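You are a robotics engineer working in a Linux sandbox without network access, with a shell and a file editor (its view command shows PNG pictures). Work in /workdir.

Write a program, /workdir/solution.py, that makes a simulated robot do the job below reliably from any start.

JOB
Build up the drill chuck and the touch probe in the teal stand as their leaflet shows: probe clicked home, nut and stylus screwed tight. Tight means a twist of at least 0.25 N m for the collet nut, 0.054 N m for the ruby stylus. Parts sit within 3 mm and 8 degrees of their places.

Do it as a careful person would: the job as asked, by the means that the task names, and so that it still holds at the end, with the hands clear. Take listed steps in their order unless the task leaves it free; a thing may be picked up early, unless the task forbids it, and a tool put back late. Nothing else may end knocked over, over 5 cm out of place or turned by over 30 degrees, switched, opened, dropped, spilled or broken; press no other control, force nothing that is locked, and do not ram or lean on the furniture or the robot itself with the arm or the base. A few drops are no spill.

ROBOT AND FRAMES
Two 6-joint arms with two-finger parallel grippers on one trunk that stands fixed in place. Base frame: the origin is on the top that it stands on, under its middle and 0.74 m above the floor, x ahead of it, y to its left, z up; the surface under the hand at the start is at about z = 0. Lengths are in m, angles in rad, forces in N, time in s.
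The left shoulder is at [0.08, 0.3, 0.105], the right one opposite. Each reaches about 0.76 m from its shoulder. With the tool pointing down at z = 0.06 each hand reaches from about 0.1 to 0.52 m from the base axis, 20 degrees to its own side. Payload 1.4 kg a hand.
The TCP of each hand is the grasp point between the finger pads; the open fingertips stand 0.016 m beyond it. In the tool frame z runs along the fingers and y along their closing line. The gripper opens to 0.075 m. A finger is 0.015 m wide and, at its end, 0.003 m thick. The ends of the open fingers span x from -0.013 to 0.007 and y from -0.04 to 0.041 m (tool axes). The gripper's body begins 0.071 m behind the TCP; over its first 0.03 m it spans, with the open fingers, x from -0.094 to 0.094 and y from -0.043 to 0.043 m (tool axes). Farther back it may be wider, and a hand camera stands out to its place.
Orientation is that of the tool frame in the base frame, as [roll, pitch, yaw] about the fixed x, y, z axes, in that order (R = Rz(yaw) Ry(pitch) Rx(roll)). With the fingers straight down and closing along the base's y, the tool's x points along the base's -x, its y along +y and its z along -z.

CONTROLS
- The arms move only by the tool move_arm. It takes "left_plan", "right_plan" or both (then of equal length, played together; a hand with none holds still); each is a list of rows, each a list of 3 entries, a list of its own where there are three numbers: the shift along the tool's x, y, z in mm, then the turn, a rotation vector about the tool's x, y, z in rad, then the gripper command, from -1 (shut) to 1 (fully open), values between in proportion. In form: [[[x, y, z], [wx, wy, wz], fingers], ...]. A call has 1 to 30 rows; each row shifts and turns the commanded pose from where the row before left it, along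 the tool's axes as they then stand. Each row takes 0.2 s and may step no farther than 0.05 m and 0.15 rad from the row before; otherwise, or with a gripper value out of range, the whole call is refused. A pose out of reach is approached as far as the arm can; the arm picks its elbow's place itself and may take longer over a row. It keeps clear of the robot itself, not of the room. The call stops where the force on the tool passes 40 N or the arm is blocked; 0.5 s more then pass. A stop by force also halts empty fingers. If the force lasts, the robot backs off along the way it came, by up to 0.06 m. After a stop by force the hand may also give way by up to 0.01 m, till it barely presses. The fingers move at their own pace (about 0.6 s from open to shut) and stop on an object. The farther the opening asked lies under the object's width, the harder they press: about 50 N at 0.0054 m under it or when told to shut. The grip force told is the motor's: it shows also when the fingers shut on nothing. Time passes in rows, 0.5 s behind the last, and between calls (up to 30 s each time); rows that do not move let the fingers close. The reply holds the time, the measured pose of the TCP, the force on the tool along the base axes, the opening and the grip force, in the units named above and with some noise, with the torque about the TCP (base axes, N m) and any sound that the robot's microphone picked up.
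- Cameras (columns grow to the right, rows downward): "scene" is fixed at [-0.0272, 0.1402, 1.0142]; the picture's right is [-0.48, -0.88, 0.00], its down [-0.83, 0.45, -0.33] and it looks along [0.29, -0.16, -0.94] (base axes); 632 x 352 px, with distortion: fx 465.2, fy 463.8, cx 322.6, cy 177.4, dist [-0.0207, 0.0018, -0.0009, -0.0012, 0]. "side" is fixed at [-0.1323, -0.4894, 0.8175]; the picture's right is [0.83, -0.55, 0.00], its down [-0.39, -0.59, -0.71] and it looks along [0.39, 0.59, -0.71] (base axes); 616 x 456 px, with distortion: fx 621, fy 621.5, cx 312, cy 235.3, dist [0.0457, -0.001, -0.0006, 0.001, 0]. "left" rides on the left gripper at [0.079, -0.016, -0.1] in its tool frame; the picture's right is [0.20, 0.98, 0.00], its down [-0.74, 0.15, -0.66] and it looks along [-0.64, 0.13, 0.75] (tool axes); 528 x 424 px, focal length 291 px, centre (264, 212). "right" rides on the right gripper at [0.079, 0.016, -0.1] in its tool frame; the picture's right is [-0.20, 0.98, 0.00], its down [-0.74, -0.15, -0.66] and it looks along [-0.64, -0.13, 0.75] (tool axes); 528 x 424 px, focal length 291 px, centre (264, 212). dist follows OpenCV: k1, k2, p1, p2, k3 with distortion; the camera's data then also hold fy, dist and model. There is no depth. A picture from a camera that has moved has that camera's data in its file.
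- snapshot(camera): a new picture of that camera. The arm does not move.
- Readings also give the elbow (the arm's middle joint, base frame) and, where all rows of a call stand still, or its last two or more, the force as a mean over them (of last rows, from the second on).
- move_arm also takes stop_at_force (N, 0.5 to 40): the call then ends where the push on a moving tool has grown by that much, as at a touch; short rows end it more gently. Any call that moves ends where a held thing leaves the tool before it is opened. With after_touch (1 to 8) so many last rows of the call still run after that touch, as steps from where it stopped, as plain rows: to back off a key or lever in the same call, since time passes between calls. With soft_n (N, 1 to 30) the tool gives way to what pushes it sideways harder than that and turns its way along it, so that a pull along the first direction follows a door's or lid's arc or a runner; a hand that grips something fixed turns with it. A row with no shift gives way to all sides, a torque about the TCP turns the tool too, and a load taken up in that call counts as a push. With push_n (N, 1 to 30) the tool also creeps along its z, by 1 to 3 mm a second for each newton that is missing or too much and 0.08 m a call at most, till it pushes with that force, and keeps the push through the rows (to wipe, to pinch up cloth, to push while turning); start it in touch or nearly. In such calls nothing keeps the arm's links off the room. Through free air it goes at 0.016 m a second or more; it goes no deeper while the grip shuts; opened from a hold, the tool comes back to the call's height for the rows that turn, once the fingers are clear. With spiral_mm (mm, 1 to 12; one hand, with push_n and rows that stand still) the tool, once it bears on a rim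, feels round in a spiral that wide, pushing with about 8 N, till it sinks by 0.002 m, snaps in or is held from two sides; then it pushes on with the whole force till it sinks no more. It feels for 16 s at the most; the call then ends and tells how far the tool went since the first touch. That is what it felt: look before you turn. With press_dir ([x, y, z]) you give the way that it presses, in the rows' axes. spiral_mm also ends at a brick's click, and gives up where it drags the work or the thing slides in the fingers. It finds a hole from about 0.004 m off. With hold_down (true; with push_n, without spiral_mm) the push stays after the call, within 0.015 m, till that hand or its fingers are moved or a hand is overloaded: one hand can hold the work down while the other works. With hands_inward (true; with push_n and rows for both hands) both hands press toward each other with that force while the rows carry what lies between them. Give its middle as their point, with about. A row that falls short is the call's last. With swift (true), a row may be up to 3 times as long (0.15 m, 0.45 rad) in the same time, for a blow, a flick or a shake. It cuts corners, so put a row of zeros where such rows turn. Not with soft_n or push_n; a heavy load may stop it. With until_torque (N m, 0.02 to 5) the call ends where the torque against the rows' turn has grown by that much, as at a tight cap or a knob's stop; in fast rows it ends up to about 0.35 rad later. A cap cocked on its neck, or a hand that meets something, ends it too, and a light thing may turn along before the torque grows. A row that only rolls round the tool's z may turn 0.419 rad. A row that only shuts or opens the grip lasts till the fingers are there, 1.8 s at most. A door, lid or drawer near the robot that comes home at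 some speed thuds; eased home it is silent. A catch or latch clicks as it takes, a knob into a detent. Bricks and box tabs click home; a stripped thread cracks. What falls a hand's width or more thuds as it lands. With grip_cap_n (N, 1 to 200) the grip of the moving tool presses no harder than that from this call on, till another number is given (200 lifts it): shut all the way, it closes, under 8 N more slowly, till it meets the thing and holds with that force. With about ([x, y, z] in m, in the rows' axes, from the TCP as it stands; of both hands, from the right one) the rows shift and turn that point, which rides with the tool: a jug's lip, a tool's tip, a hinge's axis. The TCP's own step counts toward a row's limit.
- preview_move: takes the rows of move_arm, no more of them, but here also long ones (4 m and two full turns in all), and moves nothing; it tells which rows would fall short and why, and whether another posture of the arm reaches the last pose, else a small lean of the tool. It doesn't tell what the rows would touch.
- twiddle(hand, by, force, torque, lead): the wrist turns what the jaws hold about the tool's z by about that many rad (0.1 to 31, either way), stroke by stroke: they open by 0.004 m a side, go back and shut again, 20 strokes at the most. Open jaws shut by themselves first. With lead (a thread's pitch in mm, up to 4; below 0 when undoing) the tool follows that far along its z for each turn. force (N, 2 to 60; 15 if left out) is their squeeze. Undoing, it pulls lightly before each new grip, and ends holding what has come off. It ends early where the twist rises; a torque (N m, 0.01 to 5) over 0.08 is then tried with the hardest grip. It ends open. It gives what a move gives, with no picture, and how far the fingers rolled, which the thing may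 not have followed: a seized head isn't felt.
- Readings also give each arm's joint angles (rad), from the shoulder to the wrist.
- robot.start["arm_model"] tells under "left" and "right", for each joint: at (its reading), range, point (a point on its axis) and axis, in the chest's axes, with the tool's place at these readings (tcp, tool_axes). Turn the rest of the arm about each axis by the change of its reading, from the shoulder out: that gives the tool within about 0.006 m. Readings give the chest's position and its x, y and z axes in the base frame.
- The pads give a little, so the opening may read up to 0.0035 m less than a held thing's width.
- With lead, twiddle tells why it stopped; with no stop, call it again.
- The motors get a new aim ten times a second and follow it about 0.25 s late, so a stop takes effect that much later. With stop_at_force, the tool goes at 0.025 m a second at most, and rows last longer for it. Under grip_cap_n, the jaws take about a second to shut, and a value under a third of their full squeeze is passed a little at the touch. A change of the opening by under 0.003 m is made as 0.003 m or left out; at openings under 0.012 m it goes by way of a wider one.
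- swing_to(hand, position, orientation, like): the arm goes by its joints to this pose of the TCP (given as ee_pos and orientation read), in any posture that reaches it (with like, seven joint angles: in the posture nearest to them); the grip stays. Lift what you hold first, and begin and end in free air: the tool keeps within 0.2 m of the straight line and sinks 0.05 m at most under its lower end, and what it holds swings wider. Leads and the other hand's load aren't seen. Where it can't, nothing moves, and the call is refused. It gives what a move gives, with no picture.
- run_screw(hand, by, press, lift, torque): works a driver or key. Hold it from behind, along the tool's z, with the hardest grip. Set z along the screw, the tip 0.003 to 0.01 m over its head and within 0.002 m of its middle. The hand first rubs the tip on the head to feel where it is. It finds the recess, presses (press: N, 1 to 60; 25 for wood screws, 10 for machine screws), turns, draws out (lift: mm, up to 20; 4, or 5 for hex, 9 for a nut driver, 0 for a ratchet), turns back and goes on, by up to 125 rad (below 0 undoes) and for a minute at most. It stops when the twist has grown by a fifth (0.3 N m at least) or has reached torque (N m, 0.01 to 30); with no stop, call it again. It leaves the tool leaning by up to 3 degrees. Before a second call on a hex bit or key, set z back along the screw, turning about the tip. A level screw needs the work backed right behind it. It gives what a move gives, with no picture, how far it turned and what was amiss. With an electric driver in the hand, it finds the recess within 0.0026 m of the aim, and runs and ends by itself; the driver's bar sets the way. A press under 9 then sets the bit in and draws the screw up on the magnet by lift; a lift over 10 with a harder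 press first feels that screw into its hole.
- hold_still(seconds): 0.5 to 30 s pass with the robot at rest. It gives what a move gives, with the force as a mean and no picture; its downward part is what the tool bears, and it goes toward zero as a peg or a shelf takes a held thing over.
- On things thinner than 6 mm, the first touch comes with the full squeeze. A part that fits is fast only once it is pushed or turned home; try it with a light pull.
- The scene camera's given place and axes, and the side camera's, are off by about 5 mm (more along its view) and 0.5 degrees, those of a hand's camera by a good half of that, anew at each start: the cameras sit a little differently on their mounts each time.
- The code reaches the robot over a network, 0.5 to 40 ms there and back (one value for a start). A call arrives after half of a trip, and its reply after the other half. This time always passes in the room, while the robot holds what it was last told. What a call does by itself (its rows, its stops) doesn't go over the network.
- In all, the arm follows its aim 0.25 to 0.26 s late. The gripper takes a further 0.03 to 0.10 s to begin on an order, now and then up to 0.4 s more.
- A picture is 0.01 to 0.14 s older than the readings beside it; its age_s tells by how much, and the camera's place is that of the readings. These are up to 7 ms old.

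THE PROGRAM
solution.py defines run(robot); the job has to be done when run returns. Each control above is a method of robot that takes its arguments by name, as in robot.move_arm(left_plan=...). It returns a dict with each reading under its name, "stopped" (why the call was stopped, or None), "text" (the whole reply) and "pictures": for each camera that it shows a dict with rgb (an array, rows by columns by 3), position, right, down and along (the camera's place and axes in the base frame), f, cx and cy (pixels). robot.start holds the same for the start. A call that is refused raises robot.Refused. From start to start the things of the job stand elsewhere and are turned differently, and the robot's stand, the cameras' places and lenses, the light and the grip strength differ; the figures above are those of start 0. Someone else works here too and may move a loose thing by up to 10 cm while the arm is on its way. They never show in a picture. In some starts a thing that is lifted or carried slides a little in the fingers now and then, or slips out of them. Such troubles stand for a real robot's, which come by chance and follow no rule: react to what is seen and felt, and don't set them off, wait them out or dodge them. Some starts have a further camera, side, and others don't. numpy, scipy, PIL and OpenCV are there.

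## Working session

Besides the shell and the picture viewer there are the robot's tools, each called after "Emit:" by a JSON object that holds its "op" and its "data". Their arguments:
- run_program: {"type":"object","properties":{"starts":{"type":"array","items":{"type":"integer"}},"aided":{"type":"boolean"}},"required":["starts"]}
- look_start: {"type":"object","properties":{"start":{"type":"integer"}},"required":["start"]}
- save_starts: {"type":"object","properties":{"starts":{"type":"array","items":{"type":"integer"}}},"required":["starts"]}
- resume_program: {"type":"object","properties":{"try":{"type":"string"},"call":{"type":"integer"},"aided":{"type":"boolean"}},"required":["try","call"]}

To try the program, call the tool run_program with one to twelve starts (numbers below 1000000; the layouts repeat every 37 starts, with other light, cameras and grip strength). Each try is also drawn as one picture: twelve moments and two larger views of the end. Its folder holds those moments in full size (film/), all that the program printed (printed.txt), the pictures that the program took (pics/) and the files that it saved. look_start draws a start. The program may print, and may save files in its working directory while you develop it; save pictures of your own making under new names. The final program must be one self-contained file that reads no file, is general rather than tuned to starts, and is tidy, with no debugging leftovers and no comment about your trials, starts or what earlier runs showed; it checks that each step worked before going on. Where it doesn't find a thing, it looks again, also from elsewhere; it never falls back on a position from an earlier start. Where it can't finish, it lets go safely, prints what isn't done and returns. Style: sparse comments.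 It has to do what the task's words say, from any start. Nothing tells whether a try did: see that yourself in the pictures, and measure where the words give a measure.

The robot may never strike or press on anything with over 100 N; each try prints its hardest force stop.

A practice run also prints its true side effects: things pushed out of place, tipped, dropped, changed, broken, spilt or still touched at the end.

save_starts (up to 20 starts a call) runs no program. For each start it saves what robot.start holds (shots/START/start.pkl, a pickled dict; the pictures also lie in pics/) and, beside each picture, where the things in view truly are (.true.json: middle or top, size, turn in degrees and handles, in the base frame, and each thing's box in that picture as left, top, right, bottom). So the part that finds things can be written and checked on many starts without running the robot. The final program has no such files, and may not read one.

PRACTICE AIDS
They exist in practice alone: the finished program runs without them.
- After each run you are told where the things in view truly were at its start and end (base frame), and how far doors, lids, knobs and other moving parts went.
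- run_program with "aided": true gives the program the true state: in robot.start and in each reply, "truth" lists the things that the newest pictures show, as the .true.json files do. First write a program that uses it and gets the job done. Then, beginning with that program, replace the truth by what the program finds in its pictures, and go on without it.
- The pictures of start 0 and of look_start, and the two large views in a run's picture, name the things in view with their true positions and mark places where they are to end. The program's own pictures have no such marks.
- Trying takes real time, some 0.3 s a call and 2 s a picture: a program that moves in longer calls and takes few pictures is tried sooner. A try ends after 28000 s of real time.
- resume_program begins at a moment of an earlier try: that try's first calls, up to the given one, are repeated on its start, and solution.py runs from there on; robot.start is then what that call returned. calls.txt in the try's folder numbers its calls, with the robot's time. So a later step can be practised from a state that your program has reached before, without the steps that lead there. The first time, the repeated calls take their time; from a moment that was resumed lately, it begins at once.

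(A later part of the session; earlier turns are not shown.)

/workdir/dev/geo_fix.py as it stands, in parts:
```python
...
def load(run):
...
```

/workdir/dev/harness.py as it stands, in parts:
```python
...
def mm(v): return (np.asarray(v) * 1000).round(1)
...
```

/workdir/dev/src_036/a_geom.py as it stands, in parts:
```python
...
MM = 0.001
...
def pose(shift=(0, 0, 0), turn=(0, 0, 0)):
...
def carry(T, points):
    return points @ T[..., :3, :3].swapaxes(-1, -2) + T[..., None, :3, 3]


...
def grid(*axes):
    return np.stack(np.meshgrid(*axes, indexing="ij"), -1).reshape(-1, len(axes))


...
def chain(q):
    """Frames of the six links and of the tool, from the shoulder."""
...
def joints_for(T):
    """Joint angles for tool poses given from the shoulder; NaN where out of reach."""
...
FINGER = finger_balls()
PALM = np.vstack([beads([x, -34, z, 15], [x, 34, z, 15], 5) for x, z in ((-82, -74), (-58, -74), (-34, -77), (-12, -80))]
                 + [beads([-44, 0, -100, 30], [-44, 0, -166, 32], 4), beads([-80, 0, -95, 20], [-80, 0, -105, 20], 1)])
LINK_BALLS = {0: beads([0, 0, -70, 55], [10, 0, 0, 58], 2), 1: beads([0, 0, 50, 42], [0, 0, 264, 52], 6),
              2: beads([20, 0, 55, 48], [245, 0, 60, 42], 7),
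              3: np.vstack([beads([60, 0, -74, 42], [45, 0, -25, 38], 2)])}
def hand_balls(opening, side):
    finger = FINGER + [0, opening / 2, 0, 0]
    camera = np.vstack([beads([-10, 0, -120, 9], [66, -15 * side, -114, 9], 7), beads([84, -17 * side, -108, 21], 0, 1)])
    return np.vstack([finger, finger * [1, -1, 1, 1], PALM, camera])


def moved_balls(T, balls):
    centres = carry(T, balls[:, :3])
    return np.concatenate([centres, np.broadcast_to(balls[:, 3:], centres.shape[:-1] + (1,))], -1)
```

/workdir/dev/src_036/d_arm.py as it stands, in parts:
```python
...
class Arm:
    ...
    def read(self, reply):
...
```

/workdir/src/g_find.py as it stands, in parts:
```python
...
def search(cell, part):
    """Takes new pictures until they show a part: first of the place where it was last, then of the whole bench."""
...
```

```bash
cd /workdir && cat > dev/t20.py <<'E'
exec(open('/workdir/dev/lib.py').read())
import re
rows=[]
for f in sorted(glob.glob('/workdir/runs/03[1-7]_*/log.pkl')):
    L=pickle.load(open(f,'rb'));last=None
    for i,(n,k,r) in enumerate(L):
        if 'left_ee_pos' in r: last=r
        if n=='preview_move':
            name='left' if 'left_plan' in k else 'right';side=1 if name=='left' else -1
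            if len(k[name+'_plan'])!=1: continue
            row=k[name+'_plan'][0]
            T=pose(last[name+'_ee_pos'],Rotation.from_euler('xyz',last[name+'_orientation']).as_rotvec())
            m=re.search(r"robot's body; short by ([\d.]+) m",r['text'])
            short=float(m.group(1)) if m else 0
            if 'fall short' in r['text'] and not m: continue
            d=np.array(row[0])*MM;T=T@pose(d*(1-short/norm(d)),row[1])
            sh=pose([.06,.3*side,.105]);q=joints_for(inv(sh)@T)
            if np.isnan(q).any(): continue
            op=last[name+'_opening']
            H=moved_balls(T,hand_balls(op,side));F=[sh@x for x in chain(q)]
            Lk=np.concatenate([moved_balls(F[j],b) for j,b in LINK_BALLS.items()])
            def near(B):
                d=np.hypot(B[:,0],B[:,1])-B[:,3];j=d.argmin();return mm(d[j]),mm(B[j,:3])
            nf=2*len(FINGER)
            box=carry(T,grid(np.linspace(-.094,.094,9),np.linspace(-.043,.043,5),[-.071,-.101]));bd=np.hypot(box[:,0],box[:,1])
            a=(near(H[:nf]),near(H[nf:nf+len(PALM)]),near(H[nf+len(PALM):]),near(Lk))
            if short or min(x[0] for x in a)<70: print(f[14:25],i,name,'SHORT' if short else 'ok   ',mm(T[:3,3]),'fing',*a[0],'palm',*a[1],'cam',*a[2],'link',a[3][0])
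E
python dev/t20.py | awk 'NR<=60'
```

```text
033_start11 162 right ok    [168.7 120.7  29.4] fing 144.5 [115.7 110.6  77.7] palm 152.8 [121.2 116.  103.1] cam 126.9 [146.7  19.3 120.2] link 65.0
033_start11 181 right ok    [110.9 125.2  26.1] fing 95.5 [ 28.3 107.4  89. ] palm 99.6 [ 28.8 111.  106.2] cam 155.6 [110.8 121.7 146.5] link 29.8
033_start11 204 left ok    [101.4 113.2  21.6] fing 74.2 [31.4 84.  47. ] palm 80.8 [40.8 86.6 79.3] cam 114.0 [ 32.1 118.7 120. ] link 47.4
033_start11 622 left ok    [255.4 -98.8  39.7] fing 153.5 [162.6 -46.   41.6] palm 119.4 [128.3 -80.4 153.7] cam 192.5 [181.6 -87.2 134.1] link 67.0
033_start16 57 left SHORT [198.4 473.6  45.8] fing 448.2 [171.6 430.7  89. ] palm 433.5 [119.6 449.9 196.5] cam 408.9 [ 71.4 423.9  66. ] link 138.8
033_start16 97 left SHORT [201.7 474.1  45.6] fing 449.7 [175.5 430.9  88.8] palm 434.2 [125.  449.2 197.2] cam 410.0 [ 74.9 424.5  67.1] link 140.4
033_start28 62 left SHORT [123.8 102.5  51.4] fing 85.2 [64.9 77.  69.5] palm 77.7 [44.  81.6 81.2] cam 87.5 [ 95.6  51.2 176.2] link 43.6
033_start28 67 right ok    [104.1 109.8  48.5] fing 80.2 [76.7 57.3 79.2] palm 65.6 [ 96.7  13.  190.1] cam 83.3 [ 61.3  69.  151.9] link 53.2
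033_start28 121 right ok    [109.7 -72.   33.4] fing 62.7 [ 44.1 -64.6  68.4] palm 75.1 [ 43.1 -79.1  90.2] cam 120.4 [  43.2 -122.   120.5] link 60.5
033_start28 135 right ok    [114.1 -70.2  34.5] fing 63.7 [ 44.  -65.8  72.5] palm 75.7 [ 43.  -79.9  90.1] cam 118.1 [  65.1 -109.1  137.4] link 39.9
033_start28 151 right ok    [ 88.3 -85.5  33.9] fing 70.1 [ 45.  -72.8  85.1] palm 77.0 [ 32.7 -86.  101.8] cam 121.9 [  50.3 -120.9  141. ] link 61.3
033_start28 731 right ok    [ 93.5 -92.9  29.2] fing 63.3 [ 21.7 -75.7  55.6] palm 73.1 [ 28.1 -83.5  86.9] cam 117.5 [  18.1 -125.2  117.3] link 71.3
033_start29 72 right ok    [113.9  12.3  26.8] fing 104.6 [106.2 -20.1  26.3] palm 116.1 [130.5 -12.9 109.2] cam 42.8 [ 41.2  48.7 138.1] link 108.8
033_start29 91 right ok    [ 74.  100.2  24.3] fing 66.2 [61.4 54.  73.6] palm 71.4 [70.8 49.5 95.9] cam 100.8 [ 65.2  88.4 142.5] link 63.8
033_start29 111 left ok    [77.3 87.  24.5] fing 50.8 [ 0.2 66.3 60.9] palm 66.4 [ 8.  81.  82.8] cam 116.5 [ 18.6 124.1 122.9] link 65.6
033_start29 128 left ok    [75.5 89.1 24.6] fing 54.3 [26.1 64.7 71.7] palm 68.8 [12.3 82.9 85.2] cam 115.2 [ 17.8 122.9 123.1] link 81.6
033_start29 226 right ok    [132.9 156.3  24.8] fing 161.3 [145.5 100.6  69.4] palm 107.7 [ 95.8 101.7 183.4] cam 56.8 [30.4 71.6 61.5] link 42.8
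033_start29 468 left ok    [ 244.3 -102.4   42.7] fing 142.7 [147.3 -57.6  41.6] palm 114.3 [114.1 -91.6 154.1] cam 183.8 [168.1 -94.3 135.6] link 55.4
033_start30 439 left ok    [243.9 -97.9  43.1] fing 140.6 [143.5 -61.5  43.2] palm 118.3 [115.3 -96.4 156.9] cam 184.8 [169.1 -94.8 137.4] link 56.3
033_start33 758 left ok    [  64.  -162.5   30.8] fing 103.3 [  35.1 -113.5   72.2] palm 83.4 [ 87.4 -75.4 177. ] cam 69.8 [ 86.7 -27.1  43.9] link 38.7
033_start33 785 left ok    [88.  88.8 19. ] fing 75.2 [53.6 73.1 84.1] palm 77.5 [ 57.9  72.1 112.9] cam 133.2 [ 26.4 139.7 109.1] link 52.0
033_start9/ 657 left ok    [  49.  -111.3   29.9] fing 67.7 [ 61.9 -55.5  70.6] palm 82.4 [ 83.1 -50.9  83.6] cam 113.4 [  57.4 -121.5  167.1] link 103.0
036_start2/ 725 left ok    [88.8 83.3 30.1] fing 63.0 [38.5 68.4 76.8] palm 73.9 [26.3 84.9 91.7] cam 118.3 [ 39.4 121.1 131.6] link 68.7
036_start21 327 right ok    [55.9 98.1 38. ] fing 63.8 [ 43.7  66.1 104.4] palm 64.5 [ 36.2  70.7 132.1] cam 118.9 [110.2  65.  140.2] link 56.8
036_start21 659 right SHORT [  21.2 -114.4   35.3] fing 86.0 [ 37.5 -85.1  51.7] palm 103.2 [ 67.5 -97.1 107.8] cam 55.3 [-15.2 -74.7 162.2] link 109.3
036_start21 662 right SHORT [  34.7 -117.9   51.8] fing 93.5 [ 36.1 -88.4  40.3] palm 129.6 [  98.5 -105.8  110.8] cam 71.7 [ 33.3 -86.5 186. ] link 174.6
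036_start21 666 left ok    [ 30.4 -95.8  26. ] fing 65.3 [ 57.3 -57.   78.2] palm 76.0 [ 63.4 -65.3 101.4] cam 57.3 [-42.3 -65.9 139.2] link 33.4
036_start29 114 right ok    [113.8  11.2  28. ] fing 104.6 [106.  -21.1  26.1] palm 116.5 [130.3 -17.5 109.3] cam 38.6 [ 41.2  43.1 140.7] link 111.2
036_start29 128 right ok    [ 65.4 -85.2  24. ] fing 63.3 [ 56.3 -55.1  85.1] palm 73.3 [ 68.1 -56.1 106.8] cam 102.2 [  -0.8 -123.2  138.8] link 99.0
036_start29 149 right ok    [ 68.  -89.4  18.6] fing 54.6 [ 14.3 -68.6  62.5] palm 72.4 [  3.2 -87.4  77.7] cam 105.1 [ 84.  -94.  155.4] link 88.1
036_start29 307 right ok    [133.3 156.7  24.5] fing 162.1 [147.3  99.1  66.1] palm 108.2 [102.3  95.8 182. ] cam 57.0 [31.9 71.1 61.8] link 47.6
036_start29 554 left ok    [ 244.6 -101.7   42.4] fing 144.4 [152.8 -47.1  40.6] palm 106.9 [115.5 -77.2 153. ] cam 180.5 [169.1 -85.6 134.8] link 58.6
036_start35 315 left ok    [ 39.  -99.1  42.2] fing 52.2 [ 22.3 -63.9 115.3] palm 51.4 [ 25.4 -61.3 133.8] cam 113.0 [ 98.8 -71.5 143. ] link 47.4
036_start35 449 left ok    [253.8 -97.2  41.1] fing 151.1 [160.3 -45.7  42. ] palm 116.9 [125.3 -80.5 153.8] cam 189.7 [178.9 -86.5 134.8] link 64.8
036_start35 654 right ok    [181.   21.9  22.4] fing 93.3 [89.7 61.7 60.3] palm 99.2 [91.  69.  77.4] cam 147.6 [152.1  37.2 138.3] link 64.9
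036_start35 695 left ok    [84.  79.5 22. ] fing 52.7 [35.4 58.2 68.3] palm 61.5 [22.6 73.1 84.4] cam 103.7 [ 33.9 107.5 126.3] link 55.0
036_start6/ 314 left ok    [109.9  75.9  46.8] fing 79.1 [68.1 65.6 97.4] palm 79.7 [ 62.1  71.5 120.3] cam 105.0 [-14.4 125.1  80.7] link 46.4
036_start6/ 626 left ok    [42.7 88.4 29.4] fing 53.9 [ 46.3  51.7 129.3] palm 67.1 [ 51.1  64.2 142.1] cam 162.5 [105.1 135.6 120.9] link 114.0
036_start6/ 788 left ok    [239.1 -59.2  50.6] fing 131.2 [138.2 -49.3  64.4] palm 111.3 [127.6 -65.2 181.1] cam 177.9 [177.6 -58.2 154.1] link 69.5
037_start12 241 right ok    [167.7 130.5  28.4] fing 144.3 [123.4 101.4  77.8] palm 152.1 [124.7 111.2 102.4] cam 174.7 [191.6  39.9 129.5] link 56.7
037_start15 61 right ok    [110.8 -63.5  36.7] fing 63.7 [ 48.9 -62.3  71.2] palm 67.1 [ 44.9 -68.8  94.3] cam 108.8 [  48.3 -107.5  129.7] link 43.6
037_start15 92 right ok    [127.  -37.6  35.7] fing 36.6 [ 21.9 -47.3  58.4] palm 51.3 [ 19.8 -63.3  70.5] cam 107.2 [ 80.3 -84.  136.6] link 22.2
037_start15 127 left ok    [121.6  -4.   28.7] fing 39.6 [ 47.6  27.8 100.4] palm 41.4 [ 52.6  20.2 118.3] cam 131.6 [139.9  13.6 146.4] link 77.2
037_start15 145 left ok    [ 96.5 -81.3  25.3] fing 63.3 [ 46.9 -63.3  91.6] palm 66.5 [ 46.5 -66.9 110.7] cam 117.3 [113.5 -55.4 141.7] link 46.6
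037_start15 173 right ok    [ 87. -57.  42.] fing 66.4 [ 42.  -62.6  75.1] palm 80.9 [ 24.6 -92.7 111.5] cam 144.4 [  84.1 -128.3  139. ] link 86.2
037_start15 583 right ok    [ 94.7 -79.9  30.2] fing 69.3 [ 47.3 -70.4  75.7] palm 71.4 [ 31.1 -80.6  90.7] cam 114.3 [  43.9 -115.2  132. ] link 59.9
037_start15 1055 right ok    [ 92.9 156.5  27.2] fing 144.3 [115.2 110.8  76.7] palm 152.9 [119.9 117.6 101. ] cam 100.1 [ 12.3 120.5 133. ] link 65.1
037_start15 1087 left ok    [155.9 148.4  24.6] fing 106.9 [103.3  65.7  66.2] palm 101.0 [ 72.3  97.  100.7] cam 173.6 [123.1 134.8 139.6] link 66.6
037_start17 57 left ok    [90.  10.  26.8] fing 63.1 [74.4 25.4 91.5] palm 76.1 [ 80.1  43.3 107.4] cam 67.8 [-7.7 88.4 84.3] link 106.5
037_start17 95 right SHORT [ 30.6 -77.2  55.9] fing 31.1 [ -7.1 -46.  112.6] palm 48.7 [ -9.8 -63.  132.5] cam 99.7 [ -24.8 -105.8  158.9] link 84.0
037_start17 98 right SHORT [-10.9 -82.7  55. ] fing 54.0 [ -6.3 -55.7  49.4] palm 75.5 [-58.2 -69.3 127.7] cam 123.7 [   9.4 -144.4  176.6] link 131.6
037_start17 101 right SHORT [ -5.3 -78.4  59.5] fing 47.3 [-28.5 -56.  119.7] palm 62.9 [-44.7 -63.7 136.5] cam 111.0 [ -35.6 -114.6  168.8] link 114.1
037_start17 104 right SHORT [  2.7 -79.8  56.1] fing 49.6 [ -8.1 -52.5  58.6] palm 66.9 [-28.7 -76.7 137.9] cam 120.2 [ -39.4 -123.   160.3] link 111.3
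037_start17 108 right ok    [ 55.2 -70.2  32.1] fing 46.6 [ 49.2 -37.9  96.7] palm 59.4 [ 52.1 -53.2 118.1] cam 62.6 [-48.1 -68.4 123.4] link 39.3
037_start17 127 right ok    [  17.7 -104.    26.8] fing 64.2 [  9.4 -79.1  90.4] palm 74.1 [ 14.1 -88.  113. ] cam 118.1 [ -16.2 -126.1  138.9] link 42.6
037_start17 733 right ok    [212.4 -54.9  48.5] fing 98.4 [111.2 -24.7  33. ] palm 71.3 [ 63.8 -81.3 130.3] cam 131.6 [120.  -73.3 123.4] link 26.5
037_start17 1055 left SHORT [ 91.5 163.9  41. ] fing 77.3 [35.7 85.7 84.8] palm 72.1 [42.6 75.9 97.8] cam 148.5 [113.6 109.1 146. ] link 77.6
037_start17 1058 left SHORT [ 98.1 165.8  57.3] fing 81.7 [ 42.6  87.4 101.1] palm 77.1 [ 49.6  77.6 114.2] cam 154.9 [120.5 111.1 162.3] link 85.8
037_start17 1061 left SHORT [ 92.9 169.1  37.5] fing 95.9 [ 56.8  95.9 104.4] palm 96.9 [ 67.2  89.5 117.3] cam 188.2 [140.8 138.1 143.6] link 133.4
037_start17 1101 right SHORT [100.2 180.5  65.1] fing 166.1 [123.7 133.  111.8] palm 173.1 [128.2 137.6 136.4] cam 114.3 [ 20.4 133.8 167.4] link 67.1
```

```bash
cd /workdir && sed -i "s/if short or min(x\[0\] for x in a)<70: print(f\[14:25\],i,name,'SHORT' if short else 'ok   ',mm(T\[:3,3\]),/if short or np.hypot(*T[:2,3])<.105: print(f[14:25],i,name,'SHORT' if short else 'ok   ',mm(np.hypot(*T[:2,3])),T[:3,2].round(2),T[:3,0].round(2),mm(op),mm(T[:3,3]),/" dev/t20.py && python dev/t20.py | cut -c1-125 | awk 'NR<=62'
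```

```text
033_start16 57 left SHORT 513.5 [ 0.66  0.18 -0.73] [-0.71 -0.16 -0.69] 37.0 [198.4 473.6  45.8] fing 448.2 [171.6 430.7  89.
033_start16 97 left SHORT 515.2 [ 0.65  0.19 -0.73] [-0.72 -0.15 -0.68] 37.0 [201.7 474.1  45.6] fing 449.7 [175.5 430.9  88.
033_start28 62 left SHORT 160.8 [ 0.73  0.06 -0.68] [ 0.52 -0.69  0.51] 38.0 [123.8 102.5  51.4] fing 85.2 [64.9 77.  69.5] p
036_start21 659 right SHORT 116.3 [-0.26  0.1  -0.96] [-0.86  0.42  0.28] 52.1 [  21.2 -114.4   35.3] fing 86.0 [ 37.5 -85.1 
036_start21 662 right SHORT 122.9 [-0.5   0.17 -0.85] [-0.75  0.41  0.52] 52.1 [  34.7 -117.9   51.8] fing 93.5 [ 36.1 -88.4 
036_start21 666 left ok    100.6 [-0.09 -0.07 -0.99] [-0.89  0.45  0.05] 51.2 [ 30.4 -95.8  26. ] fing 65.3 [ 57.3 -57.   78.
036_start6/ 626 left ok    98.2 [-0.57 -0.42 -0.7 ] [ 0.63  0.32 -0.71] 51.1 [42.7 88.4 29.4] fing 53.9 [ 46.3  51.7 129.3] p
037_start15 173 right ok    104.0 [-0.05  0.57 -0.82] [0.93 0.33 0.17] 42.9 [ 87. -57.  42.] fing 66.4 [ 42.  -62.6  75.1] pa
037_start17 57 left ok    90.6 [ 0.13 -0.72 -0.68] [-0.94  0.14 -0.32] 43.9 [90.  10.  26.8] fing 63.1 [74.4 25.4 91.5] palm 
037_start17 95 right SHORT 83.0 [ 0.38  0.25 -0.89] [ 0.92 -0.15  0.36] 58.1 [ 30.6 -77.2  55.9] fing 31.1 [ -7.1 -46.  112.6
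037_start17 98 right SHORT 83.5 [ 0.48  0.26 -0.84] [ 0.87 -0.2   0.44] 43.9 [-10.9 -82.7  55. ] fing 54.0 [ -6.3 -55.7  49.4
037_start17 101 right SHORT 78.6 [ 0.37  0.25 -0.89] [ 0.93 -0.15  0.35] 43.9 [ -5.3 -78.4  59.5] fing 47.3 [-28.5 -56.  119.
037_start17 104 right SHORT 79.9 [ 0.27  0.37 -0.89] [ 0.96 -0.15  0.23] 43.9 [  2.7 -79.8  56.1] fing 49.6 [ -8.1 -52.5  58.
037_start17 108 right ok    89.3 [ 0.2   0.19 -0.96] [-0.98  0.07 -0.19] 58.1 [ 55.2 -70.2  32.1] fing 46.6 [ 49.2 -37.9  96.
037_start17 1055 left SHORT 187.7 [-0.22  0.38 -0.9 ] [0.43 0.86 0.26] 46.3 [ 91.5 163.9  41. ] fing 77.3 [35.7 85.7 84.8] pa
037_start17 1058 left SHORT 192.6 [-0.22  0.38 -0.9 ] [0.43 0.86 0.26] 46.3 [ 98.1 165.8  57.3] fing 81.7 [ 42.6  87.4 101.1]
037_start17 1061 left SHORT 193.0 [-0.43  0.18 -0.89] [0.35 0.93 0.02] 46.3 [ 92.9 169.1  37.5] fing 95.9 [ 56.8  95.9 104.4]
037_start17 1101 right SHORT 206.5 [-0.03  0.23 -0.97] [-0.9  -0.44 -0.08] 51.8 [100.2 180.5  65.1] fing 166.1 [123.7 133.  1
037_start3/ 59 left SHORT 166.0 [ 0.38 -0.03 -0.92] [0.84 0.44 0.33] 58.0 [ 74.7 148.3  49.9] fing 59.5 [ 3.7 74.9 84.7] palm
037_start3/ 62 left SHORT 168.8 [ 0.18 -0.11 -0.98] [0.91 0.39 0.12] 58.0 [ 83.8 146.5  45.4] fing 66.8 [17.6 80.4 99. ] palm
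037_start5/ 139 left SHORT 162.7 [ 0.54 -0.14 -0.83] [ 0.81 -0.2   0.56] 57.8 [ 59.  151.7  71.4] fing 102.8 [ 14.  117.5 116
037_start5/ 240 left SHORT 473.2 [ 0.59  0.04 -0.81] [ 0.79 -0.27  0.56] 57.8 [201.3 428.3  78. ] fing 398.5 [132.2 392.3  96
037_start8/ 100 left SHORT 179.1 [ 0.5  -0.11 -0.86] [ 0.8  -0.32  0.5 ] 36.4 [135.6 116.9  59.4] fing 105.1 [ 44.2 112.2  73
037_start8/ 136 right ok    89.6 [ 0.15  0.49 -0.86] [0.77 0.48 0.41] 58.0 [ 66.6 -59.9  37.4] fing 47.9 [ 27.2 -57.3  98.2] 
037_start8/ 250 right SHORT 132.7 [ 0.38  0.7  -0.6 ] [-0.47 -0.41 -0.78] 58.0 [127.1  38.1  43.6] fing 60.6 [71.7 25.5 88.5]
037_start8/ 290 right SHORT 80.1 [-0.64 -0.01 -0.77] [ 0.09 -0.99 -0.07] 52.0 [78.3 17.1 47.1] fing 47.2 [48.5  8.7 53.8] pal
037_start8/ 296 left SHORT 82.1 [-0.58 -0.19 -0.79] [-0.25  0.97 -0.04] 52.3 [81.4 10.7 48.7] fing 48.9 [50.2  8.1 54.4] palm
037_start8/ 302 right SHORT 80.8 [-0.64 -0.01 -0.77] [ 0.09 -0.99 -0.07] 52.0 [78.9 17.1 46.5] fing 47.9 [49.1  8.8 53.2] pal
037_start8/ 308 left SHORT 82.9 [-0.64 -0.07 -0.77] [-0.19  0.98  0.07] 52.3 [82.2 10.6 47.2] fing 50.2 [51.3  9.2 54.8] palm
037_start8/ 311 left SHORT 82.4 [-0.46 -0.66 -0.59] [-0.59  0.73 -0.36] 47.3 [77.9 26.8 42. ] fing 52.0 [51.4 16.5 50.4] palm
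037_start8/ 314 left SHORT 83.1 [-0.56 -0.41 -0.72] [-0.4  0.9 -0.2] 47.3 [79.6 23.9 45.6] fing 52.2 [51.1 18.1 51.6] palm 96
037_start8/ 330 right SHORT 78.1 [-0.59 -0.01 -0.81] [ 0.1  -0.99 -0.06] 52.0 [76.2 16.9 49.5] fing 44.8 [46.   8.7 54.3] pal
037_start8/ 333 right SHORT 77.9 [-0.64  0.13 -0.76] [ 0.02 -0.98 -0.18] 52.0 [76.7 13.9 44.9] fing 44.9 [46.3  7.2 51.1] pal
037_start8/ 339 left SHORT 81.4 [-0.65 -0.21 -0.73] [-0.29  0.96 -0.01] 52.3 [80.7 10.6 44.5] fing 48.8 [50.4  6.6 53.3] palm
037_start8/ 344 right SHORT 64.0 [-0.17  0.76 -0.63] [-0.2  -0.65 -0.73] 36.9 [ 60.8 -20.   60.8] fing 37.7 [ 37.7 -12.6  53.
037_start8/ 349 left SHORT 82.6 [-0.53 -0.53 -0.66] [-0.5   0.82 -0.26] 47.3 [79.1 24.1 43.8] fing 51.9 [51.6 15.7 51.2] palm
037_start8/ 352 left SHORT 81.9 [-0.59 -0.07 -0.81] [-0.19  0.98  0.05] 52.3 [81.4  8.7 47.2] fing 48.6 [50.1  7.4 52.7] palm
037_start8/ 358 right SHORT 76.4 [-0.59 -0.01 -0.81] [ 0.09 -0.99 -0.06] 52.0 [74.5 16.9 47.1] fing 43.1 [44.2  8.7 51.9] pal
037_start8/ 369 right SHORT 80.3 [-0.64 -0.03 -0.77] [ 0.11 -0.99 -0.05] 52.0 [78.6 16.6 45.2] fing 47.5 [48.8  8.  52. ] pal
037_start8/ 375 left SHORT 82.3 [-0.57 -0.21 -0.79] [-0.26  0.96 -0.06] 52.3 [81.4 11.9 48.2] fing 49.0 [50.3  8.9 53.9] palm
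037_start8/ 378 left SHORT 82.6 [-0.45 -0.68 -0.58] [-0.6   0.71 -0.37] 47.3 [78.4 26.1 41.6] fing 52.3 [52.  15.6 50.2] palm
037_start8/ 384 right SHORT 81.9 [-0.64 -0.03 -0.77] [ 0.11 -0.99 -0.06] 52.0 [79.9 18.1 48. ] fing 49.0 [50.1  9.4 54.8] pal
037_start8/ 390 left SHORT 83.4 [-0.64 -0.09 -0.77] [-0.2   0.98  0.05] 52.3 [82.9  9.4 46.7] fing 50.6 [52.   7.7 54.3] palm
037_start8/ 393 left SHORT 83.1 [-0.55 -0.43 -0.72] [-0.42  0.88 -0.21] 47.3 [79.7 23.6 43.7] fing 52.2 [51.3 17.4 49.7] palm
037_start8/ 409 right SHORT 77.0 [-0.59  0.14 -0.79] [-0.01 -0.99 -0.16] 52.0 [75.7 14.1 48.3] fing 43.6 [44.8  8.5 52.7] pal
037_start8/ 412 right SHORT 78.8 [-0.67 -0.02 -0.74] [ 0.11 -0.99 -0.07] 52.0 [77.2 16.  45. ] fing 46.3 [47.8  7.3 52.9] pal
037_start8/ 418 left SHORT 84.5 [-0.61 -0.2  -0.77] [-0.26  0.96 -0.04] 52.3 [83.6 12.1 47.4] fing 51.5 [52.7  9.2 54.3] palm
037_start8/ 424 right SHORT 79.4 [-0.67 -0.02 -0.74] [ 0.11 -0.99 -0.07] 52.0 [77.8 16.  45.8] fing 46.9 [48.4  7.2 53.7] pal
037_start8/ 430 left SHORT 85.0 [-0.58 -0.42 -0.7 ] [-0.42  0.89 -0.18] 47.3 [81.8 23.2 46. ] fing 54.3 [53.7 17.1 53. ] palm
037_start8/ 433 left SHORT 82.7 [-0.59  0.07 -0.8 ] [-0.09  0.98  0.15] 52.3 [82.5  6.2 48.6] fing 49.6 [51.4  4.6 53.8] palm
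037_start8/ 436 left SHORT 83.1 [-0.47 -0.67 -0.57] [-0.61  0.72 -0.34] 47.3 [79.1 25.6 42.2] fing 53.1 [53.  15.1 51.7] palm
```

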